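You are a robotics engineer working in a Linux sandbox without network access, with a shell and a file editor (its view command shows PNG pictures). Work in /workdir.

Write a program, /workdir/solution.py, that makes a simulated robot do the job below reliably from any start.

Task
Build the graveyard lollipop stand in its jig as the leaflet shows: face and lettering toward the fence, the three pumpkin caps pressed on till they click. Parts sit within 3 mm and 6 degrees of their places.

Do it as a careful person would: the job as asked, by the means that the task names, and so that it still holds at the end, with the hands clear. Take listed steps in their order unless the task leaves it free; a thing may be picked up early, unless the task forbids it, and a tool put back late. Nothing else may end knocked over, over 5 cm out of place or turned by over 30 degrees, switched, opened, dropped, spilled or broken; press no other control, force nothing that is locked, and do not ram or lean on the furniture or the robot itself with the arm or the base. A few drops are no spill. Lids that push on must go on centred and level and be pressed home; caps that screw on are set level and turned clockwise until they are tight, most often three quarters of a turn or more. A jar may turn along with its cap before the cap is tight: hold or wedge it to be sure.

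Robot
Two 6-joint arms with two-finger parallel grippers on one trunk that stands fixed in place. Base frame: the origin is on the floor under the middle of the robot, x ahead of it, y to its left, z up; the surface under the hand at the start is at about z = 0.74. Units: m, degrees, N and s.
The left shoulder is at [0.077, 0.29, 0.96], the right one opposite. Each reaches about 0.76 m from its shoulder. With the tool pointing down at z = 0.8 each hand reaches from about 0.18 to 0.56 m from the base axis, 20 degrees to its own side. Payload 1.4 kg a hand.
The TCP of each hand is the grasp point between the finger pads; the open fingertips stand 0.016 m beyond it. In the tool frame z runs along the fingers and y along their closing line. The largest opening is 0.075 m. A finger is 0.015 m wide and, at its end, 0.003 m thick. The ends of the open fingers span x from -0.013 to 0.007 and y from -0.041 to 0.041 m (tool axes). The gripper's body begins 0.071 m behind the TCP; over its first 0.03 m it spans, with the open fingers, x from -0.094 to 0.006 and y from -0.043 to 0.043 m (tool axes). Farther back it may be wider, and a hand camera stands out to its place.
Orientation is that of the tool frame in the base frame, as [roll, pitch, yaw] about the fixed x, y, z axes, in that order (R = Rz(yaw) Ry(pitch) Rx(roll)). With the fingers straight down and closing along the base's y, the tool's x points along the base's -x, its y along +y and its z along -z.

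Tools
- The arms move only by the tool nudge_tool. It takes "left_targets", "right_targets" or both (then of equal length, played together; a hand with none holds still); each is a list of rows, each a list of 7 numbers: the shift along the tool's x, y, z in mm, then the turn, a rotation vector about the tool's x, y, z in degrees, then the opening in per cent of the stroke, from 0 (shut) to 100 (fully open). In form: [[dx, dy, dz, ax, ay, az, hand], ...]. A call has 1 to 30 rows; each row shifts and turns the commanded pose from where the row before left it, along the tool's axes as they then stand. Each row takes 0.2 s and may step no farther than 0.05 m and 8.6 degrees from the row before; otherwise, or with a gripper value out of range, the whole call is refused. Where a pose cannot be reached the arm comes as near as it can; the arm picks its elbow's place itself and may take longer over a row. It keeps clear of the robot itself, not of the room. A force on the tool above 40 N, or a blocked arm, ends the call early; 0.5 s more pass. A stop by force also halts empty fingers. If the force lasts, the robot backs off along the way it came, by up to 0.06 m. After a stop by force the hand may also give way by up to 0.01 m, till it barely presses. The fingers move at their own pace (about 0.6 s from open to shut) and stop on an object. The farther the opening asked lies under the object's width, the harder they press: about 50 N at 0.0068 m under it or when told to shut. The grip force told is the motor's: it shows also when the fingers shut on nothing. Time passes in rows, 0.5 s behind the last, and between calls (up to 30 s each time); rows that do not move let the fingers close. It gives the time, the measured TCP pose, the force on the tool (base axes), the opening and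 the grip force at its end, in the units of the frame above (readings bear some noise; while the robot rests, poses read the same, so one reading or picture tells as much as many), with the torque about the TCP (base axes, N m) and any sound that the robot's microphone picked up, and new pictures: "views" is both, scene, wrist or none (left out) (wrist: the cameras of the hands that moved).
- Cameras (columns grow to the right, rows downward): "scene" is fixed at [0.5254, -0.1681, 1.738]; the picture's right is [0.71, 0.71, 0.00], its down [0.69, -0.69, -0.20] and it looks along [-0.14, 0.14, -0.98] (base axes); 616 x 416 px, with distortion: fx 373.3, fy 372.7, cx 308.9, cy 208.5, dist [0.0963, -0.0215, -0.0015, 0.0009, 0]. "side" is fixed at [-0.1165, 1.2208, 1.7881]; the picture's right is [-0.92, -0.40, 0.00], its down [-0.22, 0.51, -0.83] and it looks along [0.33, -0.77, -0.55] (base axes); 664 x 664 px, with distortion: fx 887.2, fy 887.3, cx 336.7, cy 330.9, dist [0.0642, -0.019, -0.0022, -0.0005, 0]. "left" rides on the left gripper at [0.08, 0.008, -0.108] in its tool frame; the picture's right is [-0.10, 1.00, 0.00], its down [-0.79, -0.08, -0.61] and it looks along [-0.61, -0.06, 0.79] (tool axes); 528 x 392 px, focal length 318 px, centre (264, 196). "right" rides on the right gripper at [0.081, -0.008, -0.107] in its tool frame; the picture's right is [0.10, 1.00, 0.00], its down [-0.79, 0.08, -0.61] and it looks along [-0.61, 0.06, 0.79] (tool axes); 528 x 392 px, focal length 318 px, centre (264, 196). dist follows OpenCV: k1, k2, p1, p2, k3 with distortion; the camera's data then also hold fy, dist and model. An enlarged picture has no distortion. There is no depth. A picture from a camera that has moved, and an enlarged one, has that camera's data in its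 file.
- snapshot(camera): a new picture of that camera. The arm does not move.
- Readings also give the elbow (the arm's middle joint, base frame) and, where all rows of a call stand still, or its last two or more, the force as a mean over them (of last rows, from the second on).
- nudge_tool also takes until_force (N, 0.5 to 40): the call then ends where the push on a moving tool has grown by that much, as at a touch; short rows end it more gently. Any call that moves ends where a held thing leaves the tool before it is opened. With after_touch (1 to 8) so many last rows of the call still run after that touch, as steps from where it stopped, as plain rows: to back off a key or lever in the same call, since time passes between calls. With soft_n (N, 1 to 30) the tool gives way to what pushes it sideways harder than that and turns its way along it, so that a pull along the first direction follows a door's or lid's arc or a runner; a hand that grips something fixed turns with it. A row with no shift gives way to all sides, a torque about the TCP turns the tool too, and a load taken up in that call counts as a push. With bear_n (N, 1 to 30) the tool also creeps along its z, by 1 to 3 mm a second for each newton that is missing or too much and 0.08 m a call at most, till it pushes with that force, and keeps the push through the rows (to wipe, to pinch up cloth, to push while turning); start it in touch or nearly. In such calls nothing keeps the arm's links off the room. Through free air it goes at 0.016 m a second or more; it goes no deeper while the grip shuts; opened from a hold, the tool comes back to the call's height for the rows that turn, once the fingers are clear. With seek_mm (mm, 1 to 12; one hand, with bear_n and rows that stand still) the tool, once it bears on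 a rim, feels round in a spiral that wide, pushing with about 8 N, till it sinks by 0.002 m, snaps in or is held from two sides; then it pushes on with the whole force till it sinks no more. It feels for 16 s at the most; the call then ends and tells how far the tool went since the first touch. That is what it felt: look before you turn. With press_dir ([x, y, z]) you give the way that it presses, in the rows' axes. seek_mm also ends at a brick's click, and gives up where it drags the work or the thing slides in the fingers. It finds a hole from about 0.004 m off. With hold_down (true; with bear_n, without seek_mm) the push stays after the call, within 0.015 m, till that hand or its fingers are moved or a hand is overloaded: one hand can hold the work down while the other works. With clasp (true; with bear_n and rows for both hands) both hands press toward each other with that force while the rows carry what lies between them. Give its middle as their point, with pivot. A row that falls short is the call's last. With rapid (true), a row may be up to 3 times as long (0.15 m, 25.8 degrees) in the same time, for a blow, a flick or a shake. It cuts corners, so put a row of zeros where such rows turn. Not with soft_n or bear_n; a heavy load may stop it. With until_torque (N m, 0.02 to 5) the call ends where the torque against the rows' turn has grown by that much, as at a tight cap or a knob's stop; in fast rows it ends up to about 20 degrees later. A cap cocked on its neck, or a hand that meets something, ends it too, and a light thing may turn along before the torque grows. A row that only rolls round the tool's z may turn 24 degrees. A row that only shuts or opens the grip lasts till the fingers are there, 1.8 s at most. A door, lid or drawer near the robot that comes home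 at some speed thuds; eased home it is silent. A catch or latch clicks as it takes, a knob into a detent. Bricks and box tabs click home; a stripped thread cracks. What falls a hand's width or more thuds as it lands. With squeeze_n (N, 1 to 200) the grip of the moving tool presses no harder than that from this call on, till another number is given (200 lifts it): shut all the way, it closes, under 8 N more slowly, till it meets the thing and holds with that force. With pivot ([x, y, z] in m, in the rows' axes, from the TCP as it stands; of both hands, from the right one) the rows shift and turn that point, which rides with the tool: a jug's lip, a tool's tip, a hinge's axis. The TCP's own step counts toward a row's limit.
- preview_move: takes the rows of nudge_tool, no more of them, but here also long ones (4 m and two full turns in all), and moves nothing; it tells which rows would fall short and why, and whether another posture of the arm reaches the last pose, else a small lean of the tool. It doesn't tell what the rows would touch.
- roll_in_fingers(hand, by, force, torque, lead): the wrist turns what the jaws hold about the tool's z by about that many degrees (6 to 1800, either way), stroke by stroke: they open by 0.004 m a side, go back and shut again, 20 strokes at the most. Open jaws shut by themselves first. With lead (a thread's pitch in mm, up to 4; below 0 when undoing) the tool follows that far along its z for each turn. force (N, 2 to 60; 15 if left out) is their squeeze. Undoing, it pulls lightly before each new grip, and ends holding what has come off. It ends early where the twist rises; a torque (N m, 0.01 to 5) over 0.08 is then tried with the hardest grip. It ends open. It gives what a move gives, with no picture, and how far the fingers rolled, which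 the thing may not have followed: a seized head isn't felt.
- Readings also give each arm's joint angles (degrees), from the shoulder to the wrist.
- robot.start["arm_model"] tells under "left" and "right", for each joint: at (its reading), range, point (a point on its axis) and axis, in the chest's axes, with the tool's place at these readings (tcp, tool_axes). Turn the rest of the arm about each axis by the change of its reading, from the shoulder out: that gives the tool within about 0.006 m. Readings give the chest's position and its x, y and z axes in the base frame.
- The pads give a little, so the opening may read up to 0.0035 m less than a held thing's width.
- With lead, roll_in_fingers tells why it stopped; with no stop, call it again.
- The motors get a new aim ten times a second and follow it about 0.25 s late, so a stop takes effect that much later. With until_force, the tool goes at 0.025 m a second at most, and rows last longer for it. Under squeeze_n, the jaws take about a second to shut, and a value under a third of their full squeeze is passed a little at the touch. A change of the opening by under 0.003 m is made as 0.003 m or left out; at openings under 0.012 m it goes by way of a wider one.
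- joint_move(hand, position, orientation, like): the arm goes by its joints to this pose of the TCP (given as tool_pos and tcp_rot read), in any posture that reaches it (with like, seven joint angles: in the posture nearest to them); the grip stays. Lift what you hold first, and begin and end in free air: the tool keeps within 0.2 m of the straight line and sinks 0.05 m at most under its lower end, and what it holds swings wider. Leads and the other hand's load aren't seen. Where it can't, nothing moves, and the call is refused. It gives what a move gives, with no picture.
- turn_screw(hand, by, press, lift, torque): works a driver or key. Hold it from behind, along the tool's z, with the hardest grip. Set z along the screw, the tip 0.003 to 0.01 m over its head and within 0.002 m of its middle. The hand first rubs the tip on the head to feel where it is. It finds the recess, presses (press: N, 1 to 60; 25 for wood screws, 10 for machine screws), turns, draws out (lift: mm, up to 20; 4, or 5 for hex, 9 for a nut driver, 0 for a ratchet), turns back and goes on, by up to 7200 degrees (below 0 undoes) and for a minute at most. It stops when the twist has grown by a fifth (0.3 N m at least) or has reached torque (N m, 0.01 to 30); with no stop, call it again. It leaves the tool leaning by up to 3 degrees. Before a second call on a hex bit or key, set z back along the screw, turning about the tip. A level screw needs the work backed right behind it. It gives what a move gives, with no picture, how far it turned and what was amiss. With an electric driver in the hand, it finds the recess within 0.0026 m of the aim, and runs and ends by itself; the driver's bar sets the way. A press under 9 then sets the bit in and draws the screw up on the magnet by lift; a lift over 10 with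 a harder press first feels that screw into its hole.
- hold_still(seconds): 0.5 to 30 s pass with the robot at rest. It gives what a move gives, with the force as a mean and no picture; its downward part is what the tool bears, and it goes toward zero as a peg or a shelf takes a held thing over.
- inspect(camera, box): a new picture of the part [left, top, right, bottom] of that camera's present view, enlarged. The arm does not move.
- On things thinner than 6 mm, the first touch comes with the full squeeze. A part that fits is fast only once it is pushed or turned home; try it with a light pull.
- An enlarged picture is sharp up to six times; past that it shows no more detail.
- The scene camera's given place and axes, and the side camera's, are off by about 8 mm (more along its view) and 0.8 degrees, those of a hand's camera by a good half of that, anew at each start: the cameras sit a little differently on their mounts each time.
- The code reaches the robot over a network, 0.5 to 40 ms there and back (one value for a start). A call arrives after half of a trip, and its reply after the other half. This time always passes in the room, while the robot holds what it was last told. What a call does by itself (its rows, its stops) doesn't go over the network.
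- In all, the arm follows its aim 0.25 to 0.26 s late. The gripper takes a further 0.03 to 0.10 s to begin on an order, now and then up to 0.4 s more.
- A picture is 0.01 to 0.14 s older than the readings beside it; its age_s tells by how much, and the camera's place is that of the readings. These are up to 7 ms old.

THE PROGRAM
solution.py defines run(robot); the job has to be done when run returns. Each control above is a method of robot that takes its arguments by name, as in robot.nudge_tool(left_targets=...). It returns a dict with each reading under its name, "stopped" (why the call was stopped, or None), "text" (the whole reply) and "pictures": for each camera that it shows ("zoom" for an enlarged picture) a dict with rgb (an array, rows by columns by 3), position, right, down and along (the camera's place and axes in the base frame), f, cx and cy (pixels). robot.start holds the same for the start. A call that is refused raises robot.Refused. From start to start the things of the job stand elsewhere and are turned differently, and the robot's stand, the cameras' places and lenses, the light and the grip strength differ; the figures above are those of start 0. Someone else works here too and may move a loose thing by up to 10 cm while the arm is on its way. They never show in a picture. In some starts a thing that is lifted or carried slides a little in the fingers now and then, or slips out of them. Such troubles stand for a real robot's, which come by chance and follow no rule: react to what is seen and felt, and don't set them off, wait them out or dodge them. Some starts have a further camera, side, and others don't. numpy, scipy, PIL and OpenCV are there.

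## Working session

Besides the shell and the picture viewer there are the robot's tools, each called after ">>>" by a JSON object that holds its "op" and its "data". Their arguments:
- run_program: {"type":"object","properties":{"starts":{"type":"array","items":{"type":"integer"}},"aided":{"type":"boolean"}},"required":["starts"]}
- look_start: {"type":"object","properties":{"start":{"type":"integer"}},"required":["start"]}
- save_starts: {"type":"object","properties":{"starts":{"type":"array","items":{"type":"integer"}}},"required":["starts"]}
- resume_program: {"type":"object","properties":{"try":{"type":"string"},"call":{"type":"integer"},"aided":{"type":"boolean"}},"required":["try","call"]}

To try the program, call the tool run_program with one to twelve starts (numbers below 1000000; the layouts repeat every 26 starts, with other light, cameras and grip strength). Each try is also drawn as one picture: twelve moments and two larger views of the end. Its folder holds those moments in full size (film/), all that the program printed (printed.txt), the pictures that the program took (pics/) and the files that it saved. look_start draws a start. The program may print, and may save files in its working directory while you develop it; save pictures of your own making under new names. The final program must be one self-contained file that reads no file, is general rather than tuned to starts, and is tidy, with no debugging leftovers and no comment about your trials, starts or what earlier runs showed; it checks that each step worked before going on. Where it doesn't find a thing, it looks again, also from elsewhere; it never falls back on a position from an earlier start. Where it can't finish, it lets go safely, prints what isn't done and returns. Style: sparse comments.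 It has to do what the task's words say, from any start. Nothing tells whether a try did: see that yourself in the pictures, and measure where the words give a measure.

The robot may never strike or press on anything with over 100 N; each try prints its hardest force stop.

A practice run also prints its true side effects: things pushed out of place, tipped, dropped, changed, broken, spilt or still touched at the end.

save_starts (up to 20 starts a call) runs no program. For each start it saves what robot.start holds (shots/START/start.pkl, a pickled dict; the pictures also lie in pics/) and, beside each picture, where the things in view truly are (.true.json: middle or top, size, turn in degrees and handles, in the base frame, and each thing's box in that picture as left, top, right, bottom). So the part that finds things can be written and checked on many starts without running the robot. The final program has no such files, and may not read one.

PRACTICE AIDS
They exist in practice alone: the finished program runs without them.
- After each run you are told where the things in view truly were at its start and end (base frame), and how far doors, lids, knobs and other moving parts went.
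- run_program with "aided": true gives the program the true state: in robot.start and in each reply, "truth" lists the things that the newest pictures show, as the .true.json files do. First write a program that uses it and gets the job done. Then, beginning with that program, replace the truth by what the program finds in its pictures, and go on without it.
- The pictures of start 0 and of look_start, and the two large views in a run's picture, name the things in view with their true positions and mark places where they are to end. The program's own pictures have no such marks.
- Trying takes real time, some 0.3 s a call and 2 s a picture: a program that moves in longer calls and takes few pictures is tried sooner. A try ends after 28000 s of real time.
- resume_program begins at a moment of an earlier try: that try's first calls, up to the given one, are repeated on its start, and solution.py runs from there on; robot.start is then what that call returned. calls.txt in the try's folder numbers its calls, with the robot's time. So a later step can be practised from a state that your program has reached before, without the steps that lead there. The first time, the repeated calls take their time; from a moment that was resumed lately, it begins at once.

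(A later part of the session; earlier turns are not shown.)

```bash
cd /workdir && cat src/80_job.py
```

```text
# ---------------------------------------------------------------- handling

SQUEEZE, SEATING, PRESSES = 40, 4, (10, 17, 23, 29, 34)
LETTERING = {'round': (26, 50), 'pointed': (26, 50), 'cross': (43, 55), 'ghost': (55, 81)}


def surround(part, pad=0.012):
    return apply(part.pose, box_points(part.shape.low - pad, part.shape.high + pad))


def skin_of(part):
    return apply(part.pose, SKINS[part.kind][::4])


def faces_back(part, views, blockers):
    """Whether the views show the part's lettering, or its blank side, the other way round than its pose has it."""
    y, z = np.meshgrid(np.arange(-15, 15, 0.5), np.arange(*LETTERING[part.kind], 0.5))
    most, wrong = 900 if part.racked else 400, False
    for view in views:
        origin = view.eye.pose[:3, 3]
        side = np.sign(apply(inv(part.pose), origin)[0])
        X = apply(part.pose, np.stack([4.5 * side + 0 * y, y, z], -1) * MM)
        uv = view.project(X)
        area = cv2.contourArea(uv[[0, 0, -1, -1], [0, -1, -1, 0]].astype(np.float32))
        covered = hidden(origin, X[::4, ::4].reshape(-1, 3), [*blockers, *view.eye.blockers]).mean()
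        if area > most and view.shows(uv).all() and covered < 0.05:
            strokes = cv2.morphologyEx(sample(view.logs, uv).mean(2), cv2.MORPH_BLACKHAT, np.ones((17, 17), np.uint8))
            darkness = np.percentile(strokes, 92)
            most, wrong = area, darkness < 0.16 if side < 0 else darkness > 0.25
            print('      strokes', part.kind, side, round(area), np.percentile(strokes, 92))  # dev
    return wrong


class Hands:
    """Looking at parts, and taking, passing, setting down and inserting them."""

    def __init__(self, rig, survey):
        self.rig, self.survey = rig, survey

    # Seeing

    def views_of(self, arm, X):
        """The hand camera's picture, and an enlarged one of the points X."""
        view = self.rig.look(arm)
        close = self.rig.enlarge(arm.hand, view, X)
        return [view, close] if close else [view]

    def base_views(self, arm, X):
        """Views whose camera pose is corrected by what they show of the base."""
        rig, views = self.rig, self.views_of(arm, X)
        sight(views[0].eye, rig.base.shape, rig.base.pose, views, rig.blockers(rig.base))
        return views

    def vantage(self, arm, X, distances, unlike=(), but=(), elevation=45, keep_off=()):
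        """A posture whose camera sees the points X well, from another side than the directions unlike."""
        rig, other, middle = self.rig, self.rig.other(arm), X.mean(0)
        q = np.vstack([rig.vantages(arm, middle, span, count, (-25, 75))
                       for span, count in ((distances, 2500), ((distances[1], 0.5), 800))])
        lenses = (arm.forward(q) @ arm.lens)[:, :3, 3]
        rays = unit(lenses - middle)
        cost = (arm.strain(q) + ((angle(rays, UP) - 90 + elevation) / 30) ** 2 + 7 * norm(lenses - middle, axis=1)
                + 0.7 * norm((q - arm.q) * LEVER, axis=1))
        for ray in unlike:
            cost += 3 * (rays @ unit(ray)) ** 4
        free = []
        for batch in np.array_split(np.argsort(cost), len(q) // 200 + 1):
            batch = batch[rig.clearance(arm, q[batch], WIDE, apart=0.015) > 0.015]
            for posture in keep_off:
                batch = batch[gap_to_spheres(*arm.spheres(q[batch], WIDE), *other.spheres(posture)) > 0.02]
            free += list(batch)
            if len(free) > 100:
                break
        if not free:
            raise Trouble('no place to look from')
        spheres = arm_at(other, keep_off[0] if len(keep_off) else other.q, other.width)
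        blockers = rig.blockers(*but)
        return q[min(free[:150], key=lambda k: cost[k] + 6 * (shaded(lenses[k], X, spheres, RADII)
                                                             | hidden(lenses[k], X, blockers)).mean())]

    def watch(self, arm, *where, **how):
        self.rig.set_opening(arm, WIDE)
        self.rig.move(arm, self.vantage(arm, *where, **how))

    def nearer_arm(self, point):
        return min(self.rig.arms, key=lambda arm: norm(point - mount(arm.hand)))

    def fit(self, part, guess, views, least=0.5):
        """Sets a resting part's pose from the views if they show it."""
        fit = Fit(part.shape, guess, views, self.rig.blockers(part))
        if fit.support < least or fit.points < 25:
            return None
        part.put(fit.pose)
        return fit

    def expect(self, part, guess, views, least=0.5):
        if not self.fit(part, guess, views, least):
            part.lost = True
            raise Trouble(f'the {part.kind} is not where it was')

    def resting(self, part, mm, turn):
        return Guess(part.pose, (mm, mm, 2.0), (2, 2, turn), frame(None, apply(part.pose, part.shape.middle)))

    def seated(self, part):
        return Guess(part.pose, (1, 1, 1), (3, 3, 1.5), part.pose)

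    def examine(self, part, in_place=False):
        """Looks at a resting part from two sides and settles how it lies. Returns the views."""
        rig, kind, skin = self.rig, part.kind, skin_of(part)
        arm, at = self.nearer_arm(skin.mean(0)), apply(part.pose, anchor(kind))
        views, wide, poses, blockers = [], [], [part.pose], rig.blockers(part)
        for elevation in (58, 40):
            self.watch(arm, skin, (0.2, 0.3), [view.eye.pose[:3, 3] - skin.mean(0) for view in wide], [part], elevation)
            new = self.views_of(arm, surround(part, 0.035 if part.evidence else 0.02))
            views, wide = views + new, wide + new[:1]
        if part.evidence:
            evidence = [Evidence(kind, view, self.survey.solids(part)) for view in wide]
            found = tumbled_poses(kind, apply(part.pose, facets(kind)[0].mean(0)), [part.evidence, *evidence])[0]
            poses += found + [pose @ rz(180) for pose in found if kind == 'ghost']
        if not (part.racked or in_place):
            x, y = grid(*[np.arange(-0.02, 0.0201, 0.002)] * 2)
            supports = self.survey.supports()
            spots = at + np.c_[x, y, 0 * x]
            spots[:, 2] = part.pose[2, 3] if kind == 'rail' and not part.handled else ground_level(spots, supports)
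            found = likely_poses(part, views[0], spots, blockers, LOOKS[kind][2], count=4)
            poses += [draped(kind, pose, supports) for pose in found]
        fit = best_fit(part, poses, views, blockers, (4, 4, 2), (4, 4, 4))
        if not fit:
            part.lost = True
            self.survey.phantoms += [] if in_place else [(kind, at)]
            raise Trouble(f'the {kind} is not where it seemed to be')
        part.put(fit.pose)
        if kind in LETTERING and faces_back(part, views, blockers):
            part.put(part.pose @ rz(180))
        return views

    def find_held(self, arm, views):
        """Measures how the part sits in the fingers, where it may have slid."""
        self.check_hold(arm)
        part, pose, best = arm.held, arm.held.pose, None
        for mm, degrees, particles in ((1.5, 2.5, 1500), (5, 8, 1500), (10, 20, 3000), (12, 45, 8000)):
            guess = Guess(pose, (mm, 1.5, mm), (2 + degrees / 4, degrees, 2 + degrees / 4), arm.pose)
            blockers = self.rig.blockers(part)
            fit = Fit(part.shape, guess, views, blockers, search(part.shape, guess, views, blockers, particles))
            if fit.points >= 25 and fit.support > (best.support + 0.04 if best else 0.45):
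                best = fit
            if best and best.support > 0.76 - degrees / 100:
                break
        if not best:
            raise Trouble(f'the {part.kind} is not to be made out in the hand')
        part.pose, arm.grip = best.pose, inv(arm.pose) @ best.pose

    def check_hold(self, arm):
        if arm.width < max(min(0.4 * arm.span, arm.span - 0.0035), 0.0008):
            part, arm.held = arm.held, None
            part.lost = part.slipped = True
            raise Trouble(f'the {part.kind} has slipped out')

    # Taking and letting go

    def pick(self, part, grip, views, lift=LIFT):
        """Takes a part that has been examined in the views."""
        close = self.stand_off(part, grip)
        self.expect(part, self.resting(part, 3, 2), close, 0.4)
        self.expect(part, self.resting(part, 2, 2), views + close)
        self.close_in(part, grip)
        if grip.arm.q[2] < 55 and self.fit(part, self.resting(part, 1.5, 1), self.own_views(grip.arm, part), 0.7):
            self.rig.settle(grip.arm, part.pose @ grip.pose, 0.8 * MM, 2, fade=1.2)
        self.take(part, grip)
        if lift:
            self.rig.line(grip.arm, shift(z=lift) @ grip.arm.pose, 0.005)
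            self.check_hold(grip.arm)

    def stand_off(self, part, grip):
        """Brings the hand before its grip and returns its views."""
        rig, arm = self.rig, grip.arm
        q = arm.inverse(part.pose @ grip.pose @ shift(z=-APPROACH))
        if not np.isfinite(q).all():
            raise Trouble(f'the {part.kind} is out of reach')
        roomy = rig.clearance(arm, q[None], WIDE, apart=0 if rig.other(arm).held else -1)[0] > 0.008
        rig.set_opening(arm, WIDE if roomy else grip.width + grip.play)
        rig.move(arm, q)
        return self.own_views(arm, part)

    def own_views(self, arm, part):
        """Views whose camera pose is taken as read, so that the part is placed relative to the hand."""
        views = self.views_of(arm, surround(part, 0.006))
        views[0].eye.guess = Guess(views[0].eye.pose)
        return views

    def close_in(self, part, grip):
        rig, arm, tool = self.rig, grip.arm, part.pose @ grip.pose
        rig.set_opening(arm, grip.width + grip.play)
        rig.settle(arm, tool @ shift(z=-APPROACH), 3 * MM, 1)
        rig.settle(arm, tool @ shift(z=-0.02), 1.0 * MM, 2)
        rig.settle(arm, tool, 0.8 * MM, 2, fade=1.2)

    def take(self, part, grip):
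        rig, arm, tool = self.rig, grip.arm, part.pose @ grip.pose
        off = twist(inv(tool) @ arm.pose) * (1, 0, 1, 0, 1, 0)
        rig.set_opening(arm, 0, squeeze_n=SQUEEZE)
        rig.wait()
        self.trace('shut', off[:3], arm.pose, tool, arm)
        askew = grip.settled is not grip.pose
        if not max(grip.width - 0.0045, 0.001) < arm.width < grip.width + (0.009 if askew else 0.003):
            self.let_go(arm, grip.width + grip.play)
            raise Trouble(f'no proper hold of the {part.kind}')
        giver = rig.other(arm)
        arm.held, arm.grip, arm.span = part, inv(grip.settled @ motion(off)), grip.width
        part.racked, part.handled, part.evidence = False, True, None
        if giver.held:
            giver.held = None
            self.let_go(giver, giver.span + RELEASE_PLAY)
        else:
            part.past = self.survey.latest, part.pose
        part.put(arm.pose @ arm.grip)

    def let_go(self, arm, opening, loaded=True):
        """Takes the load off the fingers, opens them and draws back along them."""
        rig = self.rig
        if loaded:
            rig.line(arm, arm.pose)
        tool, arm.held = arm.pose, None
        rig.set_opening(arm, opening + 0.002)
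        rig.settle(arm, tool, 1.5 * MM, 1, fade=1.0)
        rig.line(arm, tool @ shift(z=-APPROACH), 0.006)

    def show(self, arm, pose):
        """Holds the part before the other hand's camera and measures the grip. Returns the views."""
        part, watcher = arm.held, self.rig.other(arm)
        self.rig.move(arm, arm.inverse(pose))
        self.check_hold(arm)
        skin = skin_of(part)
        self.watch(watcher, skin, (0.18, 0.26), [(arm.pose @ arm.lens)[:3, 3] - skin.mean(0)], [part], 35)
        views = self.views_of(arm, surround(part)) + self.views_of(watcher, surround(part))
        self.find_held(arm, views)
        return views

    def present(self, arm, planner):
        """Shows the part in an easy pose that is near the hand's own."""
        poses = planner.easy[arm]
        poses = poses[np.argsort(norm(twist(inv(arm.pose) @ poses) * (3, 3, 3, 1, 1, 1), axis=1))[:40]]
        room = self.rig.clearance(arm, arm.inverse(poses), apart=-1)
        self.show(arm, poses[np.minimum(room, 0.02).argmax()])

    def hand_over(self, grip, pose):
        """Passes the part into the grip, unless it has slid too far for that. Returns the arm that holds it."""
        giver = self.rig.other(grip.arm)
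        part, before = giver.held, giver.grip
        views = self.show(giver, pose)
        if hands_gap(giver.hold(), grip) < 0 or norm(twist(inv(before) @ giver.grip)[3:]) > 8 * DEG:
            return giver
        before = giver.grip
        close = self.stand_off(part, grip)
        self.find_held(giver, close)
        if norm(twist(inv(before) @ giver.grip) * (1, 1, 1, 0.04, 0.04, 0.04)) > 0.006:
            return giver
        self.find_held(giver, views + close)
        self.close_in(part, grip)
        self.take(part, grip)
        return grip.arm

    def set_down(self, arm, planner):
        """Puts the held part on a free piece of the bench."""
        rig, part = self.rig, arm.held
        pose = planner.resting_place(arm)
        if pose is None:
            raise Trouble(f'nowhere to put the {part.kind} down')
        tool = pose @ inv(arm.grip)
        rig.move(arm, arm.inverse(shift(z=LIFT) @ tool))
        self.check_hold(arm)
        rig.settle(arm, shift(z=0.004) @ tool)
        rig.line(arm, shift(z=-0.003) @ tool, 0.0015, fade=0.6)
        self.trace('down', 0, part.pose, pose, arm)
        self.let_go(arm, arm.span + RELEASE_PLAY)
        part.put(shift(z=TABLE_Z - apply(pose, np.vstack(part.shape.corners))[:, 2].min()) @ pose)

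    # Inserting

    def mouth(self, step, goal):
        """Points round the spot where the part enters."""
        shape = SHAPES[step.kind]
        half = np.array([0.008, 0.112 if step.kind == 'rail' else min(shape.high[1], 0.016)])
        z = step.rise + shape.low[2]
        return apply(goal, box_points((*-half, z + 0.001), (*half, z + 0.02)))

    def stereo(self, step, X):
        """Both hands' views of the points X, tied to the base and to the parts that the step builds on."""
        views = [view for arm in self.rig.arms for view in self.base_views(arm, X)]
        for under in step.on:
            fit = self.fit(under.part, self.seated(under.part), views)
            if fit and len(step.on) == 1:
                for eye, pose in fit.eyes.items():
                    eye.guess = Guess(pose, 0.3, 0.03)
        return views

    def attend(self, arm, step, goal, anew=False):
        """Sets the other hand to watch the spot where the held part enters, out of this arm's way."""
        watcher = self.rig.other(arm)
        tools = goal @ shift(z=np.array([step.rise + HOVER, step.rise / 2, 0])) @ inv(arm.grip)
        keep_off = arm.inverse(np.concatenate([tools, tools[-1:] @ shift(z=-APPROACH)]))
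        if np.isnan(keep_off[2]).any():
            raise Trouble(f'the place of the {step.kind} is out of reach')
        pushes = np.linspace(0, PRESSES[-1] if step.kind == 'cap' else 2 * SEATING, 5)[1:, None]
        keep_off = np.vstack([keep_off, keep_off[2] + pushes * arm.lean(keep_off[2], goal[:3, 3])])
        X, skin = self.mouth(step, goal), SKINS[step.kind]
        foot = skin[skin[:, 2] < skin[:, 2].min() + 0.016][::3]
        if step.kind in STICK_HOLES:
            foot = np.stack(grid((-6, 0, 6), (-6, 0, 6), np.arange(0, 70, 12)), 1) * MM
        foot = apply(goal @ shift(z=step.rise + HOVER), foot)
        lenses = [tools[0] @ arm.lens] + [watcher.pose @ watcher.lens] * anew
        self.watch(watcher, np.vstack([X, foot]), (0.18, 0.32), [lens[:3, 3] - X.mean(0) for lens in lenses], [arm.held], 40,
                   keep_off[np.isfinite(keep_off).all(1)])

    def insert(self, arm, step, turn):
        """Lines the held part up over its place and lowers it; tells whether it went home."""
        rig, part = self.rig, arm.held

        def goal():
            return step.goal(rig.base.pose) @ turn

        def tool(height):
            return goal() @ shift(z=height) @ inv(arm.grip)

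        q = arm.inverse(np.array([tool(step.rise + height) for height in (0.016, 0.008)]))
        if np.isnan(q).any(1).all():
            raise Trouble(f'the place of the {part.kind} is out of reach')
        rig.move(arm, q[np.isnan(q).any(1).argmin()])
        self.check_hold(arm)
        X = self.mouth(step, goal())
        tip = np.array([0, 0, part.shape.low[2]])
        for radius in (1.5, 2.5, 3.5, 4.5):
            self.attend(arm, step, goal(), radius > 1.5)
            for _ in range(5):
                before = arm.grip
                self.find_held(arm, self.stereo(step, X))
                slid = norm(twist(inv(before) @ arm.grip) * (1, 1, 1, 0.04, 0.04, 0.04)) > 0.003
                if slid and np.isinf(held_costs(arm, goal()[None], rig.loose(), step.rise + HOVER)[0]):
                    return False
                off = apply(inv(goal()) @ part.pose, tip) - tip
                self.trace('hover', off, part.pose, goal(), arm)
                if norm(off[:2]) < 1.4 * MM and off[2] < step.rise + 2 * HOVER:
                    break
                rig.settle(arm, tool(step.rise + HOVER), 0.4 * MM)
            if self.lower(arm, step, goal(), radius * MM):
                return True
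            rig.line(arm, tool(step.rise + HOVER), 0.004)
            rig.settle(arm, tool(step.rise + HOVER))
        raise Trouble(f'the {part.kind} does not go in')

    def trace(self, *what):
        pass

    def lower(self, arm, step, goal, radius):
        """Lowers the held part along the goal's axis, circling where it catches; tells whether it is down."""
        rig, part = self.rig, arm.held

        def height():
            return (inv(goal) @ part.pose)[2, 3]

        def tool(level):
            return goal @ shift(z=level) @ inv(arm.grip)

        catches = 0
        rig.clicked = False
        while catches < 3:
            before = height()
            level = max(before - 0.009, -0.005)
            rig.line(arm, tool(level), 0.0015, fade=0.4)
            self.trace('lower', level, part.pose, goal, arm)
            if height() < (0.005 if step.kind == 'cap' else 0.0015):
                break
            if height() > before - 0.002:
                caught = height()
                self.circle(arm, tool(caught), radius, 0.007 + 0.003 * catches)
                self.trace('circle', caught, part.pose, goal, arm)
                catches += 1 if height() < caught - 0.002 else 2
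        if step.kind == 'cap' and height() < step.rise - 0.002:
            self.press_home(arm, step)
            return True
        return height() < 0.004 and (inv(goal) @ self.push(arm, SEATING))[2, 3] < 0.003

    def circle(self, arm, tool, radius, sink):
        """A spiral out and back about the tool pose, under a downward push that is spent after sinking so far."""
        t = np.linspace(0, 1, 56)
        r, a = radius * np.interp(t, (0, 0.8, 1), (0.2, 1, 0)), t * 14 * np.pi
        path = arm.inverse(shift(r * np.cos(a), r * np.sin(a)) @ tool)
        if np.isnan(path).any():
            raise Trouble('out of reach')
        lean = arm.lean(arm.q, apply(arm.held.pose, (0, 0, arm.held.shape.low[2])))
        lean *= sink / (arm.pose[2, 3] - arm.forward(arm.q + lean)[2, 3])
        self.rig.follow(arm, path + lean * np.interp(t, (0, 0.05, 0.9, 1), (0.3, 1, 1, 0.3))[:, None], 1.0, 0.4)

    def push(self, arm, force):
        """Pushes the held part straight down and eases off again. Returns the part's pose under the push."""
        q, rows = arm.q, int(force / 3) + 2
        ramp = np.linspace(0, force, rows + 1)[1:, None]
        with contextlib.suppress(Trouble):
            self.rig.follow(arm, q + ramp * arm.lean(q, arm.held.pose[:3, 3]), 0.7, 0.4)
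        self.trace('push', force, arm.pose, arm.pose, arm)
        pushed, eased = arm.held.pose, q + (arm.q - q) * SEATING / force
        self.rig.follow(arm, np.linspace(arm.commanded, eased, rows // 2 + 2)[1:], 0.7, 0.8)
        return pushed

    def press_home(self, arm, step):
        for force in PRESSES:
            if not self.rig.clicked:
                self.push(arm, force)
        step.clicked |= self.rig.clicked

    def plumb(self, arm, step):
        """Stands a lollipop upright in its hole, where it has play, and lets it come to rest between the fingers."""
        rig, part, ball = self.rig, arm.held, anchor(step.kind)
        for moves_left in (3, 2, 1, 0):
            self.find_held(arm, self.stereo(step, surround(part, 0.004)))
            top, goal = apply(part.pose, ball), apply(step.goal(rig.base.pose), ball + MM * UP)
            self.trace('plumb', top - goal, part.pose, step.goal(rig.base.pose), arm)
            if norm((top - goal) * (1, 1, 0.3)) < 0.7 * MM or not moves_left:
                break
            rig.line(arm, shift(*goal) @ swing(part.pose[:3, 2], UP) @ shift(*-top) @ arm.pose, 0.001)
        rig.send(arm, np.array([arm.aim] * 4), squeeze_n=3)
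        arm.held = None
        rig.set_opening(arm, arm.width + 0.0032)
        rig.wait(2)
```

```bash
cd /workdir && cat src/90_run.py
```

```text
# --------------------------------------------------------------------- job

class Job(Hands):
    """Works through the leaflet, checking each step and taking it up again where it fails."""

    def __init__(self, rig, survey, steps):
        super().__init__(rig, survey)
        self.steps = steps
        self.spurned = []

    def holder(self):
        return next((arm for arm in self.rig.arms if arm.held), None)

    def unused(self):
        return [part for part in self.survey.parts if not any(step.done and step.part is part for step in self.steps)]

    def near_place(self, step):
        return bool(step.part) and not step.part.lost and self.offset(step)[0] < 0.008

    def stand_back(self):
        for arm in self.rig.arms:
            if not arm.held:
                self.rig.park(arm)
        return True

    def refresh(self):
        """Clears the view and checks where the loose parts are."""
        self.stand_back()
        fitted = [step.part for step in self.steps if self.near_place(step)]
        self.survey.update(self.survey.view(), [part for part in self.unused() if part not in fitted])

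    def seek(self, part):
        """Goes over the bench with the hand cameras for a part that the scene camera does not show."""
        rig, spots = self.rig, self.survey.spots((-0.29, 0.2), (-0.33, 0.35), 0.15)
        low = zone(rig.base.pose, (-330, 250), (-420, 400), (-30, 70))
        rig.things.append(low)
        for spot in sorted(spots, key=lambda spot: spot[0] if part.pose is None else norm(spot - part.pose[:3, 3])):
            arm = self.nearer_arm(spot)
            with contextlib.suppress(*MISHAPS):
                self.watch(arm, spot + box_points((-0.06, -0.06, 0), (0.06, 0.06, 0.02)), (0.26, 0.34), elevation=65)
                self.survey.find(part, rig.look(arm))
            if not part.lost:
                break
        rig.things.remove(low)
        if part.lost:
            self.survey.phantoms.clear()
            self.presume_in_place(part, np.inf)
            raise Trouble(f'the {part.kind} is nowhere to be seen')

    def presume_in_place(self, part, within):
        """Has the next look for a part that was lost near its place begin there."""
        for step in self.steps:
            if step.part is part and part.handled and self.offset(step)[0] < step.rise + within:
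                part.put(self.nearest_goal(step))

    def recover(self):
        """Frees the hands after a mishap; a part that is still held stays in its hand."""
        rig = self.rig
        rig.wait()
        for arm in rig.arms:
            with contextlib.suppress(Trouble):
                if arm.held:
                    self.check_hold(arm)
            with contextlib.suppress(Trouble):
                if arm.held and arm.held.kind == 'cap' and rig.clicked:
                    next(step for step in self.steps if step.part is arm.held).clicked = True
                    self.let_go(arm, arm.span + RELEASE_PLAY)
                elif not arm.held and not arm.opening:
                    self.let_go(arm, arm.width + RELEASE_PLAY)
                elif arm.stopped:
                    rig.line(arm, shift(z=0.025) @ arm.pose if arm.held else arm.pose @ shift(z=-0.03))
            arm.stopped = False
        rig.clicked = False
        for part in self.survey.parts:
            if part.slipped:
                part.slipped = False
                self.presume_in_place(part, 0.01)

    def attempt(self, tries, task, *arguments):
        """Repeats a task until it reports success; tells whether it did."""
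        self.spurned = []
        for _ in range(tries):
            try:
                if task(*arguments):
                    return True
            except MISHAPS as trouble:
                print(trouble)
                if not isinstance(trouble, Trouble): print('Traceback', _tb.format_exc()[-500:])  # dev
                self.recover()
        return False

    # Bringing parts within easy reach

    def rough_grip(self, part):
        """Any grip that gets the part off the bench, with less room round the fingers if need be."""
        for fit in (PICK_PLAY,), *TIGHT_FITS:
            cost, grip = easiest_grip(self.rig, part, self.rig.loose(part), self.spurned, fit)
            skew = (cost > 2.4 or self.spurned) and fit[0] == PICK_PLAY and stretched_grip(self.rig, part)
            print('      rough', fit, round(cost, 1))  # dev
            if skew or np.isfinite(cost):
                return skew or grip
        raise Trouble(f'no way to take the {part.kind}')

    def shut_in(self, part):
        """Whether the parts that come before this one would leave no good way to take it."""
        base = self.rig.base.pose
        if part.lost or apply(inv(base) @ part.pose, part.shape.middle)[0] < 0:
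            return False
        last = max(k for k, step in enumerate(self.steps) if step.kind == part.kind)
        built = [Thing(step.kind, base @ step.at) for step in self.steps[:last] if not step.done]
        return easiest_grip(self.rig, part, self.rig.loose(part) + built)[0] > 2.8

    def bring_forward(self, step):
        """Moves a part of the step's kind, if one would be shut in, to the front of the bench."""
        arm = self.holder()
        if not arm:
            self.refresh()
            parts = [part for part in self.unused() if part.kind == step.kind]
            for part in parts:
                if part.lost and part.handled:
                    self.seek(part)
            part = next(filter(self.shut_in, parts), None)
            if not part:
                return True
            views = self.examine(part)
            grip = self.rough_grip(part)
            self.spurned.append(grip)
            self.pick(part, grip, views)
            self.spurned, arm = [], grip.arm
        planner = Planner(self.rig, arm.held, step)
        self.present(arm, planner)
        self.set_down(arm, planner)
        return False

    # Building

    def offset(self, step):
        """How far the part's middle is from its place, and by how many degrees it is turned."""
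        part, place, turns = step.part, self.rig.base.pose @ step.at, PINCHES[step.kind][1]
        turned = (angle(part.pose[:3, 2], UP) if turns is ROUND
                  else norm(twist(inv(place @ rz(turns)) @ part.pose)[:, 3:], axis=1).min() / DEG)
        return norm(apply(part.pose, part.shape.middle) - apply(place, part.shape.middle)), turned

    def nearest_goal(self, step):
        goals = step.goal(self.rig.base.pose) @ rz(PINCHES[step.kind][1])
        return goals[norm(twist(inv(goals) @ step.part.pose)[:, 3:], axis=1).argmin()]

    def sits(self, step):
        distance, turned = self.offset(step)
        self.trace('result', distance, step.part.pose, self.rig.base.pose @ step.at, self.rig.arms[0])
        if step.kind == 'cap':
            return distance < ((2.7 if step.reseats < 2 else 4.6) if step.clicked else 1.8 * (step.reseats > 2)) * MM
        if step.reseats > 3:
            return distance < 4.6 * MM and turned < 5.8
        if step.kind in STICK_HOLES:
            return distance < 4.6 * MM and turned < 3.95
        return distance < 2.7 * MM and turned < 5.8

    def check(self, step):
        part = step.part
        return self.fit(part, self.seated(part), self.stereo(step, surround(part, 0.006))) and self.sits(step)

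    def choose(self, step):
        """Gives the step the handiest part of its kind."""
        parts = [part for part in self.unused() if part.kind == step.kind]
        found = [part for part in parts if not part.lost]
        if len(found) > 1:
            found.sort(key=lambda part: Planner(self.rig, part, step).pick()[0])
        step.part = (found or parts)[0]

    def may_relay(self, step):
        return step.kind not in RACK_PLACES and step.relays < 2

    def fetch(self, step, views):
        """Takes the step's part from the bench."""
        part, step.clicked = step.part, False
        planner = Planner(self.rig, part, step)
        cost, grip = planner.pick(spurned=self.spurned)
        rough = not grip or cost > 6.5 and self.may_relay(step)
        grip = self.rough_grip(part) if rough else grip
        self.spurned.append(grip)
        self.pick(part, grip, views)
        self.spurned = []
        if rough:
            self.present(grip.arm, planner)

    def reseat(self, step, views):
        """Grips a part that is nearly in its place and presses it down; if that did not help before, draws it out."""
        rig, part = self.rig, step.part
        draw = step.reseats % 2 == 1 and not step.clicked and self.offset(step)[0] > 4.6 * MM
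        step.reseats += 1
        lift = step.rise + 2 * HOVER if draw else 0.0
        if PINCHES[step.kind][1] is ROUND:
            part.put(part.pose @ rz(-heading(inv(rig.base.pose) @ part.pose)))
        grip = Planner(rig, part, step).pick(lift, self.spurned, passing=False)[1]
        if not grip:
            raise Trouble(f'no way to get at the {part.kind}')
        self.spurned.append(grip)
        self.pick(part, grip, views, lift)
        if not draw:
            goal = self.nearest_goal(step)
            self.attend(grip.arm, step, goal)
            self.lower(grip.arm, step, goal, 1.5 * MM)
            self.release(grip.arm, step)

    def release(self, arm, step):
        if step.kind in STICK_HOLES:
            self.plumb(arm, step)
        self.let_go(arm, arm.span + RELEASE_PLAY, step.kind not in STICK_HOLES)
        self.rig.clicked = False

    def place(self, arm, step):
        """Puts the held part in, passing it between the hands as far as needed; or sets it down for a new grip."""
        for _ in range(8):
            planner = Planner(self.rig, step.part, step)
            cost, turn = planner.direct(arm)
            way = planner.onward(arm.hold(), cost)
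            if (way[0] if way else cost) > (5.2 if self.may_relay(step) else 50):
                break
            if way:
                arm = self.hand_over(*way[1:])
            elif self.insert(arm, step, turn):
                self.release(arm, step)
                return True
        step.relays += 1
        self.set_down(arm, planner)
        return False

    def build(self, step):
        """One go at a step; tells whether its part now sits in place."""
        if not self.holder():
            self.refresh()
            if not step.part:
                self.choose(step)
            if step.part.lost:
                self.seek(step.part)
            views = self.examine(step.part, self.near_place(step))
            if self.sits(step):
                return True
            distance, turned = self.offset(step)
            if distance < step.rise + HOVER and turned < 15:
                self.reseat(step, views)
                if not self.holder():
                    return self.check(step)
            else:
                self.fetch(step, views)
        if self.holder().held is not step.part:
            raise Trouble('a hand is not free')
        return self.place(self.holder(), step) and self.check(step)

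    def review(self):
        """Looks the finished parts over again and notes which of them no longer sit in place."""
        rig, steps = self.rig, [step for step in self.steps if step.done]
        X = np.vstack([skin_of(step.part)[::3] for step in steps])
        views, rays = {}, []
        for arm in rig.arms:
            self.watch(arm, X, (0.27, 0.34), rays, [step.part for step in steps], 50)
            rays.append((arm.pose @ arm.lens)[:3, 3] - X.mean(0))
        for arm in rig.arms:
            views[arm] = self.base_views(arm, X)[0]
        for step in steps:
            part = step.part
            close = [rig.enlarge(arm.hand, view, surround(part, 0.008)) or view for arm, view in views.items()]
            step.doubted = not (self.fit(part, self.seated(part), close) and self.sits(step))
        return True

    def confirm(self, step):
        self.examine(step.part, True)
        return self.sits(step)

    def mend(self):
        """Sets right the finished parts that have shifted, unless they carry others by now."""
        if any(step.done for step in self.steps) and not self.holder():
            self.attempt(3, self.review)
        for step in [step for step in self.steps if step.doubted]:
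            step.reseats, step.doubted = min(step.reseats, 2), False
            step.done = self.attempt(1, self.confirm, step)
            if not step.done and not any(later.done and step in later.on for later in self.steps):
                step.done = self.attempt(8, self.build, step)
                self.empty_hands()

    def work(self):
        for step in {step.kind: step for step in self.steps if step.kind in STRETCHES}.values():
            if any(self.shut_in(part) for part in self.unused() if part.kind == step.kind):
                self.attempt(10, self.bring_forward, step)
                self.empty_hands()
        for step in [step for step in self.steps if not step.done]:
            self.begin(step)
            for again in range(3):
                if again or step.kind in ('ghost', 'rail'):
                    self.empty_hands()
                    self.mend()
                step.done = all(under.done for under in step.on) and self.attempt(7, self.build, step)
                if step.done:
                    break
            else:
                if 'WHICH' in globals(): print('Not d: step', step.kind); self.empty_hands(); continue  # dev
                return
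        self.mend()

    def begin(self, step):
        pass

    def empty_hands(self):
        """Puts down whatever is still held."""
        for _ in range(3):
            if self.holder():
                self.recover()
            arm = self.holder()
            if arm:
                step = next(step for step in self.steps if step.kind == arm.held.kind)
                with contextlib.suppress(*MISHAPS):
                    self.set_down(arm, Planner(self.rig, arm.held, step))


def prepare(robot, steps):
    """Finds the base, calibrates the arms against it and surveys the bench."""
    rig = Rig(robot)
    unseen = [zone(np.eye(4), (170, 1000), (-700, 700), (700, 890))]
    rig.things += unseen
    for posture in (PARKED, RAISED, PARKED):
        for arm in rig.arms:
            rig.move(arm, posture)
        picture = straightened(robot.snapshot(camera='scene')['pictures']['scene'])
        found = find_base(picture)
        if found:
            break
    else:
        raise Trouble('the base is not to be seen')
    base, balance = found
    rig.things.remove(unseen[0])
    rig.first_base, rig.base = base, Thing('base', base)
    unseen = [zone(base, (130, 500), (-400, 700), (0, 400)), zone(base, (-500, 500), (-500, -400), (0, 900)),
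              zone(base, (-330, 500), (-500, 700), (-30, 45)), zone(base, (-250, 150), (-500, -140), (-30, 130))]
    rig.things += [rig.base, *unseen]
    for arm in rig.arms:
        calibrate(rig, arm)
        rig.park(arm)
    rig.things = [thing for thing in rig.things if thing not in unseen] + surroundings(rig.base.pose)
    camera = rig.base.pose @ inv(base) @ camera_pose(picture)
    job = Job(rig, Survey(rig, [Thing(step.kind) for step in steps], camera, balance), steps)
    job.refresh()
    return job


def run(robot):
    steps = leaflet_steps()
    try:
        job = prepare(robot, steps)
        try:
            job.work()
        finally:
            job.empty_hands()
            job.attempt(3, job.stand_back)
    except MISHAPS as trouble:
        print(trouble)
    left = [step.kind for step in steps if not step.done]
    print('Not done: ' + ', '.join(left) if left else 'The stand is built.')
```

```bash
cd /workdir && cat src/50_rig.py
```

```text
# ------------------------------------------------------------------- robot

# Unknowns of an arm: joint zeros, sag under load, shift and turn of its camera and of its mount, shift of its tool.
ARM_SPREAD = np.r_[0.5, 0.5, 0.5, 2.6, 1.6, 2.8, 0, 0.025, 0.06, 0.14, 0, 0, [4.5 * MM] * 3, [0.35 * DEG] * 3,
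                   [2 * MM] * 3, 0.25 * DEG, 0.3 * DEG, 0, [3.5 * MM] * 3]
SAG = np.array([0, 0.025, 0.04, 0.16, 0, 0])
DOWNWARD = np.array([0.0, 30, 90, 60, 90, 0])
BASE_SPREAD = np.array([0.02, 0.02, 1.5])
PLAY = 0.07
LEVER = np.array([0.5, 0.5, 0.4, 0.25, 0.2, 0.1]) * DEG
FRICTION = np.array([0.2, 0.5, -0.7, 0.7, 0.5, 0.5])
STIFFNESS = np.array([80.0, 80, 80, 10, 10, 10]) * DEG
PARKED = np.array([0.0, -48, 124, 73, 90, 0])
RAISED = np.array([0.0, -30, 75, 25, 90, 0])


def zero_errors(read, errors):
    return errors[..., :6] + (SAG + errors[..., 6:12]) * gravity(read)


def tool_shift(hand, errors):
    """The shift with which the readings make up for the joint zeros while the tool points down."""
    return errors[..., 24:] + 1.1 * (forward(hand, DOWNWARD) - forward(hand, DOWNWARD + errors[..., :6]))[..., :3, 3]


def true_joints(hand, read, errors):
    return displaced(hand, read + zero_errors(read, errors), tool_shift(hand, errors))


def true_stand(hand, errors):
    at = frame(None, mount(hand))
    return at @ rx(-0.4 * SIDE[hand]) @ ry(-0.35) @ motion(errors[..., 18:24]) @ inv(at)


def camera_pose(picture):
    axes = np.array([picture['right'], picture['down'], picture['along']]).T
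    return frame(Rotation.from_matrix(axes).as_matrix(), picture['position'])


def rows_through(start, aims):
    """Steps of permitted length through the poses, and for each step the pose that it heads for."""
    steps = twist(inv(np.concatenate([start[None], aims[:-1]])) @ aims)
    counts = np.maximum(norm(steps[:, :3], axis=1) / 0.048, norm(steps[:, 3:], axis=1) / DEG / 8.4).astype(int) + 1
    ways = [motion(np.linspace(0, 1, count + 1)[:, None] * step) for step, count in zip(steps, counts)]
    return np.vstack([twist(inv(way[:-1]) @ way[1:]) for way in ways]), np.repeat(np.arange(len(aims)), counts)


class Arm:
    def __init__(self, hand):
        self.hand = hand
        self.errors = np.zeros(len(ARM_SPREAD))
        self.stand = true_stand(hand, self.errors)
        self.balance = np.ones(3)
        self.opening = WIDE
        self.held = self.grip = self.span = self.aim = self.sent = None
        self.stopped = False

    def note(self, reply):
        def value(name):
            return np.array(reply[f'{self.hand}_{name}'], float)

        self.reading = frame(Rotation.from_euler('xyz', value('tcp_rot'), degrees=True).as_matrix(), value('tool_pos'))
        self.read = inverse(self.hand, self.reading)
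        if not self.read[2] > STRAIGHT + 4:
            self.read = np.delete(value('joint angles'), 2)
        self.width, self.force = float(value('grip_width')), value('ft_force')
        if self.held:
            self.held.pose = self.pose @ self.grip

    def allow_for_lag(self):
        """Has further moves count from where the arm has come to rest, unless something is holding it off."""
        self.aim = self.reading if norm((self.reading - self.sent)[:3, 3]) < 0.016 else self.sent

    def forward(self, q):
        return forward(self.hand, q, self.stand)

    def inverse(self, pose):
        return inverse(self.hand, inv(self.stand) @ pose)

    @property
    def q(self):
        return true_joints(self.hand, self.read, self.errors)

    @property
    def pose(self):
        return self.forward(self.q)

    @property
    def commanded(self):
        q = true_joints(self.hand, inverse(self.hand, self.aim), self.errors)
        return q if np.isfinite(q).all() else self.q

    @property
    def lens(self):
        return LENS[self.hand] @ motion(self.errors[12:18])

    def about_read(self, q):
        q = displaced(self.hand, q, tool_shift(self.hand, self.errors), -1)
        return q - zero_errors(q - zero_errors(q, self.errors), self.errors)

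    def as_read(self, q):
        read = self.about_read(q)
        return 2 * read - self.about_read(true_joints(self.hand, read, self.errors))

    def leeway(self, q):
        """Room to each joint's limits, in degrees; other limits of the posture are scaled to count alike."""
        read = self.about_read(q)
        room = np.minimum(read - Q_LOW, Q_HIGH - read)
        room[..., 0] = np.minimum(room[..., 0], (np.minimum(wrist_radius(read), wrist_radius(q)) - 0.05) / 0.004)
        elbow = np.array((read[..., 2] - STRAIGHT - 7) / 2.5)
        folded = (read[..., 2] > 118) & (room.min(-1) > -9)
        elbow[folded] = gap_to_own_arm(self.hand, read[folded]) / (0.8 * MM)
        room[..., 2] = np.minimum(room[..., 2], elbow)
        return np.nan_to_num(room, nan=-9)

    def strain(self, q):
        """Cost of postures: it grows toward the limits and is infinite past them."""
        room = self.leeway(q)
        return np.where(room.min(-1) > 0, np.exp(-np.abs(room) / 4).sum(-1), np.inf)

    def lean(self, q, point):
        """How far the joints have to be sent beyond the posture q for each newton of downward push at the point."""
        wrench = -np.r_[UP, np.cross(point - self.forward(q)[:3, 3], UP)]
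        return wrench @ jacobian(self.hand, q) / STIFFNESS

    def spheres(self, q=None, opening=None):
        """Centres and radii of the spheres round the arm and what it holds."""
        q = self.q if q is None else q
        X, radii = arm_at(self, q, self.width if opening is None else opening), RADII
        if self.held:
            skin = SKINS[self.held.kind]
            X = np.concatenate([X, apply(self.forward(q) @ self.grip, skin)], -2)
            radii = np.r_[radii, np.full(len(skin), MM)]
        return X, radii

    def hold(self):
        return Grip(self, inv(self.grip), self.span)

    def blockers(self):
        half = shift(y=self.width / 2)
        return [(FINGER, self.pose @ half), (FINGER, self.pose @ np.diag([1, -1, 1, 1]) @ half), (PALM, self.pose)]


SKINS = {kind: shape.skin() for kind, shape in SHAPES.items()}


class Rig:
    """Both arms, their calibration against the base, and the things round them."""

    def __init__(self, robot):
        self.robot = robot
        self.arms = [Arm(hand) for hand in SIDE]
        self.clicked = False
        self.note(robot.start)
        for arm in self.arms:
            arm.aim = arm.sent = arm.reading
        self.things = [fixture(np.eye(4), (-130, 160), (-445, 445), (790, 854)),
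                       zone(np.eye(4), (-130, 164), (-449, 449), (786, 858)),
                       zone(np.eye(4), (-130, 10), (-50, 50), (850, 1800))]
        self.base = None
        self.sightings = []
        self.z = np.zeros(3 + 2 * len(ARM_SPREAD))
        self.root = np.eye(len(self.z))

    def note(self, reply):
        for arm in self.arms:
            arm.note(reply)
        self.clicked |= any(sound in str(reply.get('heard')) for sound in ('snap', 'click'))
        return reply

    def other(self, arm):
        return self.arms[arm is self.arms[0]]

    def loose(self, *but):
        """The things whose place is known and that no hand holds."""
        held = [arm.held for arm in self.arms]
        return [thing for thing in self.things if not thing.lost and thing not in (*but, *held)]

    # Calibration

    def unknowns(self, z, arm):
        n = len(ARM_SPREAD)
        x, y, turn = np.moveaxis(z[..., :3] * BASE_SPREAD, -1, 0)
        first = 3 + n * self.arms.index(arm)
        return shift(x, y) @ self.first_base @ rz(turn), z[..., first:first + n] * ARM_SPREAD

    def camera_on_base(self, z, arm, read):
        base, errors = self.unknowns(z, arm)
        tool = forward(arm.hand, true_joints(arm.hand, read, errors), true_stand(arm.hand, errors))
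        return inv(base) @ tool @ LENS[arm.hand] @ motion(errors[..., 12:18])

    def sensitivity(self, arm, read):
        """Change of the camera's pose, in its own axes, with the unknowns and with the joints' play."""
        back = inv(self.camera_on_base(self.z, arm, read))
        by_z = twist(back @ self.camera_on_base(self.z + 0.01 * np.eye(len(self.z)), arm, read)).T / 0.01
        play = PLAY + np.repeat([0, 10], 3) * norm(tool_shift(arm.hand, arm.errors))
        return by_z, twist(back @ self.camera_on_base(self.z, arm, read + np.diag(play))).T

    def eye(self, arm):
        by_z, by_play = self.sensitivity(arm, arm.read)
        A = np.c_[1.5 * by_z @ self.root, 1.5 * by_play, np.diag([0.5 * MM] * 3 + [0.1 * DEG] * 3)]
        pose = arm.pose @ arm.lens
        guess = Guess(pose, about=pose)
        guess.root = np.linalg.cholesky(A @ A.T)
        return Eye(guess, arm.balance, self.hands())

    def learn(self, arm, eye):
        """Refits the unknowns with one more sighting of the base."""
        A = np.c_[adjoint(inv(eye.pose)) @ eye.guess.gain(), self.sensitivity(arm, arm.read)[1]]
        whiten = np.linalg.inv(np.linalg.cholesky(A @ A.T + np.diag([0.2 * MM] * 3 + [0.03 * DEG] * 3) ** 2))
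        self.sightings.append((arm, arm.read, inv(eye.pose) @ self.base.pose, whiten))
        self.adjust()

    def adjust(self):
        for _ in range(3):
            H, g = np.eye(len(self.z)), -self.z
            for seer, read, back, whiten in self.sightings:
                off = whiten @ twist(back @ self.camera_on_base(self.z, seer, read))
                J = whiten @ self.sensitivity(seer, read)[0]
                weight = 1 / np.sqrt(1 + (off @ off / 20) ** 2)
                H, g = H + weight * J.T @ J, g - weight * J.T @ off
            self.z = self.z + np.linalg.solve(H, g)
        self.root = np.linalg.cholesky(np.linalg.inv(H))
        for arm in self.arms:
            self.base.pose, arm.errors = self.unknowns(self.z, arm)
            arm.stand = true_stand(arm.hand, arm.errors)

    # Pictures

    def hands(self):
        return [blocker for arm in self.arms for blocker in arm.blockers()]

    def blockers(self, *but):
        return [(thing.shape, thing.pose) for thing in self.things
                if thing not in but and thing.kind != 'zone' and not thing.lost]

    def wait(self, seconds=0.5):
        self.note(self.robot.hold_still(seconds=seconds))

    def look(self, arm):
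        self.wait()
        return View(self.robot.snapshot(camera=arm.hand)['pictures'][arm.hand], self.eye(arm))

    def enlarge(self, camera, view, X):
        """An enlarged picture of the part of a view that shows the points X, or None."""
        uv = view.project(X)
        if not view.shows(uv, 0).any():
            return None
        uv = np.clip(uv, 0, view.size)
        most = min(4.0, 4500 * norm(X.mean(0) - view.eye.pose[:3, 3]) / view.f)
        size = view.size * max(((uv.max(0) - uv.min(0) + 16) / view.size).max(), 1 / most)
        if size[0] > 0.8 * view.size[0]:
            return None
        corner = np.clip((uv.max(0) + uv.min(0) - size) / 2, 0, view.size - size)
        box = [int(v) for v in (*corner, *(corner + size))]
        return View(self.robot.inspect(camera=camera, box=box)['pictures']['zoom'], view.eye)

    # Motion

    def clearance(self, arm, q, opening=None, things=None, apart=0.012):
        X, radii = arm.spheres(q, opening)
        return np.minimum(gap_to_room(X, radii, self.loose() if things is None else things),
                          gap_to_spheres(X, radii, *self.other(arm).spheres()) - apart)

    def send(self, arm, aims, spare=4, **options):
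        """Plays commanded poses. A few that the arm cannot reach are left out; at more it stops before them."""
        while len(aims):
            steps, heads = rows_through(arm.aim, aims)
            rows = np.c_[steps[:30, :3] / MM, steps[:30, 3:] / DEG, np.full(len(steps[:30]), 100 * arm.opening / WIDE)]
            targets = {arm.hand + '_targets': rows.tolist()}
            short = norm(steps) > 1e-6 and re.search(r'short: row (\d+)', self.call('preview_move', **targets)['text'])
            if short:
                beyond = heads[int(short[1]) - 1]
                print('      SHORT', short.string[:150])  # dev
                if not spare:
                    self.send(arm, aims[:beyond], 0, **options)
                    raise Trouble(f'the {arm.hand} arm cannot go on')
                aims, spare = np.delete(aims, beyond, 0), spare - 1
                continue
            reply = self.note(self.call('nudge_tool', **targets, **options))
            if reply['stopped']:
                arm.aim, arm.sent, arm.stopped = arm.reading, arm.reading, True
                raise Trouble(f"the {arm.hand} arm was stopped: {reply['stopped']}")
            moved = functools.reduce(np.matmul, motion(steps[:30]))
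            arm.aim, arm.sent = arm.aim @ moved, arm.sent @ moved
            aims = aims[np.unique(heads[30:])]

    def call(self, tool, **arguments):
        try:
            return getattr(self.robot, tool)(**arguments)
        except self.robot.Refused as refusal:
            raise Trouble(f'a move was refused: {refusal}') from None

    def follow(self, arm, path, tremble=0.0, fade=1.8):
        """Follows joint angles. A tremble, which dies away at the end, keeps the joints' friction from biasing them."""
        tail = np.r_[np.arange(fade, 0.1, -0.2), 0, 0]
        sway = np.r_[np.full(len(path), tremble), tail] * (-1) ** np.arange(len(path) + len(tail))
        path = np.vstack([path] + [path[-1]] * len(tail)) + sway[:, None] * FRICTION
        self.send(arm, forward(arm.hand, arm.as_read(path)))

    def straight(self, arm, pose, step):
        """Joint angles along the straight way from the commanded pose."""
        start = arm.forward(arm.commanded)
        way = twist(inv(start) @ pose)
        count = int(max(norm(way[:3]) / step, norm(way[3:]) / DEG / 4)) + 1
        path = arm.inverse(between(start, pose, count))
        if np.isnan(path).any():
            raise Trouble('out of reach')
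        return path

    def line(self, arm, pose, step=0.008, tremble=1.0, fade=1.2):
        self.follow(arm, self.straight(arm, pose, step), tremble, fade)

    def miss(self, arm, pose):
        off = twist(inv(arm.pose) @ pose)
        return norm(off[:3]) + 0.05 * norm(off[3:])

    def settle(self, arm, pose, within=1.0 * MM, tries=3, fade=1.8):
        """Moves to a pose in free air, making up for where the arm comes to rest."""
        for _ in range(tries):
            if self.miss(arm, pose) < within:
                break
            self.line(arm, pose, fade=fade)
            arm.allow_for_lag()

    def set_opening(self, arm, opening, **options):
        opening = float(np.clip(opening, 0, WIDE))
        if opening != arm.opening:
            arm.opening = opening
            self.send(arm, np.array([arm.aim] * 3), **options)

    def waypoints(self, arm, ends):
        """Postures that may serve on the way between two others."""
        tools = arm.forward(ends)
        aside = np.repeat(tools, 12, 0)
        aside[:, :3, 3] += RNG.uniform((-0.03, -0.06, 0.01), (0.08, 0.06, 0.1), (24, 3))
        offsets = [shift(z=h) @ tools for h in (0.03, 0.07, 0.13)] + [tools @ shift(z=-d) for d in (0.04, 0.09)]
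        blend = RNG.uniform(0, 1, (36, 1))
        high = blend * ends[0] + (1 - blend) * ends[1] + RNG.normal((0, -20, 0, 0, 0, 0), (15, 15, 18, 15, 15, 30), (36, 6))
        raised = [ends - (0, a, b, 0, 0, 0) for a, b in ((8, 0), (18, 0), (25, -15), (40, -25), (0, 15), (10, 25))]
        nodes = np.vstack([arm.inverse(np.concatenate([aside, *offsets])), *raised, high, PARKED, RAISED])
        return nodes[np.isfinite(arm.strain(nodes))]

    def way_out(self, arm, q, opening):
        """Small steps that back the hand out of a cramped posture."""
        way, leeway = [q], min(arm.leeway(q).min(), 0)
        while len(way) < 16 and self.clearance(arm, way[-1][None], opening)[0] < 0.015:
            steps = way[-1] + unit(RNG.standard_normal((150, 6))) * 0.007 / LEVER
            steps = steps[arm.leeway(steps).min(1) >= leeway]
            if not len(steps):
                break
            tool = arm.forward(way[-1])
            moved = arm.forward(steps)[:, :3, 3] - tool[:3, 3]
            way.append(steps[np.argmax(self.clearance(arm, steps, opening) + 0.15 * moved @ (UP - tool[:3, 2]))])
        return np.array(way)

    def route(self, arm, goal):
        """Joint waypoints of a free way to the goal, or None."""
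        opening = arm.width if arm.held else max(arm.width, arm.opening)
        way = self.connect(arm, np.array([arm.q, goal]), opening, 1.5 * MM)
        for slack in (1.5, 3, 5):
            if way is None:
                first, last = (self.way_out(arm, q, opening) for q in (arm.q, goal))
                way = self.connect(arm, np.array([first[-1], last[-1]]), opening, slack * MM)
                way = way if way is None else np.vstack([first[:-1], way, last[-2::-1]])
        return way

    def connect(self, arm, ends, opening, slack):
        nodes = self.waypoints(arm, ends)
        nodes = np.vstack([ends, nodes[self.clearance(arm, nodes, opening) > 0.004]])
        at_ends, leeway = self.clearance(arm, ends, opening), min(arm.leeway(ends).min(), 0) - 1
        length = norm((nodes[:, None] - nodes) * LEVER, axis=2) + 0.03
        free = set()

        def blocked(i, j):
            q = np.linspace(nodes[i], nodes[j], int(length[i, j] / 0.008))
            need = (at_ends + 0.15 * norm((q[:, None] - ends) * LEVER, axis=2)).min(1)
            return (arm.leeway(q).min() < leeway
                    or (self.clearance(arm, q, opening) < np.minimum(need, 0.015) - slack).any())

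        for _ in range(200):
            before = dijkstra(length, indices=0, return_predecessors=True)[1]
            if before[1] < 0:
                break
            way = [1]
            while way[0]:
                way.insert(0, before[way[0]])
            for i, j in zip(way, way[1:]):
                if (i, j) not in free and blocked(i, j):
                    length[i, j] = length[j, i] = np.inf
                    break
                free.add((i, j))
            else:
                return nodes[way]
        return None

    def draw_out(self, arm):
        """Lifts the held part straight out of whatever it sits in."""
        lifts = shift(z=np.arange(0, 0.16, 0.005))
        lifts = lifts[np.isfinite(arm.inverse(lifts @ arm.pose)).all(1).cumprod() > 0]
        skins = apply(lifts @ arm.held.pose, SKINS[arm.held.kind])
        gaps = np.minimum(gap_to_things(skins, np.zeros(skins.shape[1]), self.loose()), 4 * MM)
        if len(gaps) and gaps[0] < 1 * MM:
            self.line(arm, lifts[gaps.argmax()] @ arm.pose, 0.004)

    def move(self, arm, goal):
        """Takes the arm to joint angles by a free way, parking the other arm if it is in the way."""
        if not np.isfinite(goal).all():
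            raise Trouble('out of reach')
        if arm.held:
            self.draw_out(arm)
        other = self.other(arm)
        crowded = gap_to_spheres(*arm.spheres(goal[None]), *other.spheres())[0] < 0.012
        way = None if crowded else self.route(arm, goal)
        if way is None and norm((other.q - PARKED) * LEVER) > 0.02:
            self.travel(other, self.route(other, PARKED))
            way = self.route(arm, goal)
        self.travel(arm, way)

    def travel(self, arm, way):
        if way is None:
            raise Trouble('no free way for the arm')
        path = []
        for a, b in zip(way, way[1:]):
            tools = arm.forward(np.linspace(a, b, 21))
            steps = twist(inv(tools[:-1]) @ tools[1:])
            count = int(20 * max(norm(steps[:, :3], axis=1).max() / 0.03, norm(steps[:, 3:], axis=1).max() / DEG / 7)) + 2
            share = np.linspace(0, 1, count + 1)[1:, None]
            path += [a + (b - a) * share, b[None]]
        path = np.vstack([way[0], *path])
        self.follow(arm, path[1:])
        arm.allow_for_lag()
        if self.miss(arm, arm.forward(way[-1])) > 0.025:
            self.follow(arm, path[norm((path - arm.q) * LEVER, axis=1).argmin()::-1])
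            arm.allow_for_lag()
            raise Trouble('the arm fell short')

    def park(self, arm):
        if norm((arm.q - PARKED) * LEVER) > 0.02:
            self.move(arm, PARKED)

    def vantages(self, arm, point, distances, count=600, tilts=(-15, 60), lift=0.25):
        """Random postures from which the hand's camera has the point in view, clear of the fingers."""
        toward = point - mount(arm.hand)
        yaw = np.arctan2(toward[1], toward[0]) / DEG + RNG.uniform(-90, 90, count)
        tools = tool_pose(yaw, RNG.uniform(*tilts, count), RNG.uniform(-110, 110, count) * RNG.uniform(0, 1, count) ** 0.5)
        spot = unit(np.array([0, -lift, 1])) * RNG.uniform(*distances, (count, 1))
        tools[:, :3, 3] = point - (tools @ arm.lens @ frame(None, spot))[:, :3, 3]
        q = arm.inverse(tools)
        return q[arm.strain(q) < 0.6]
```

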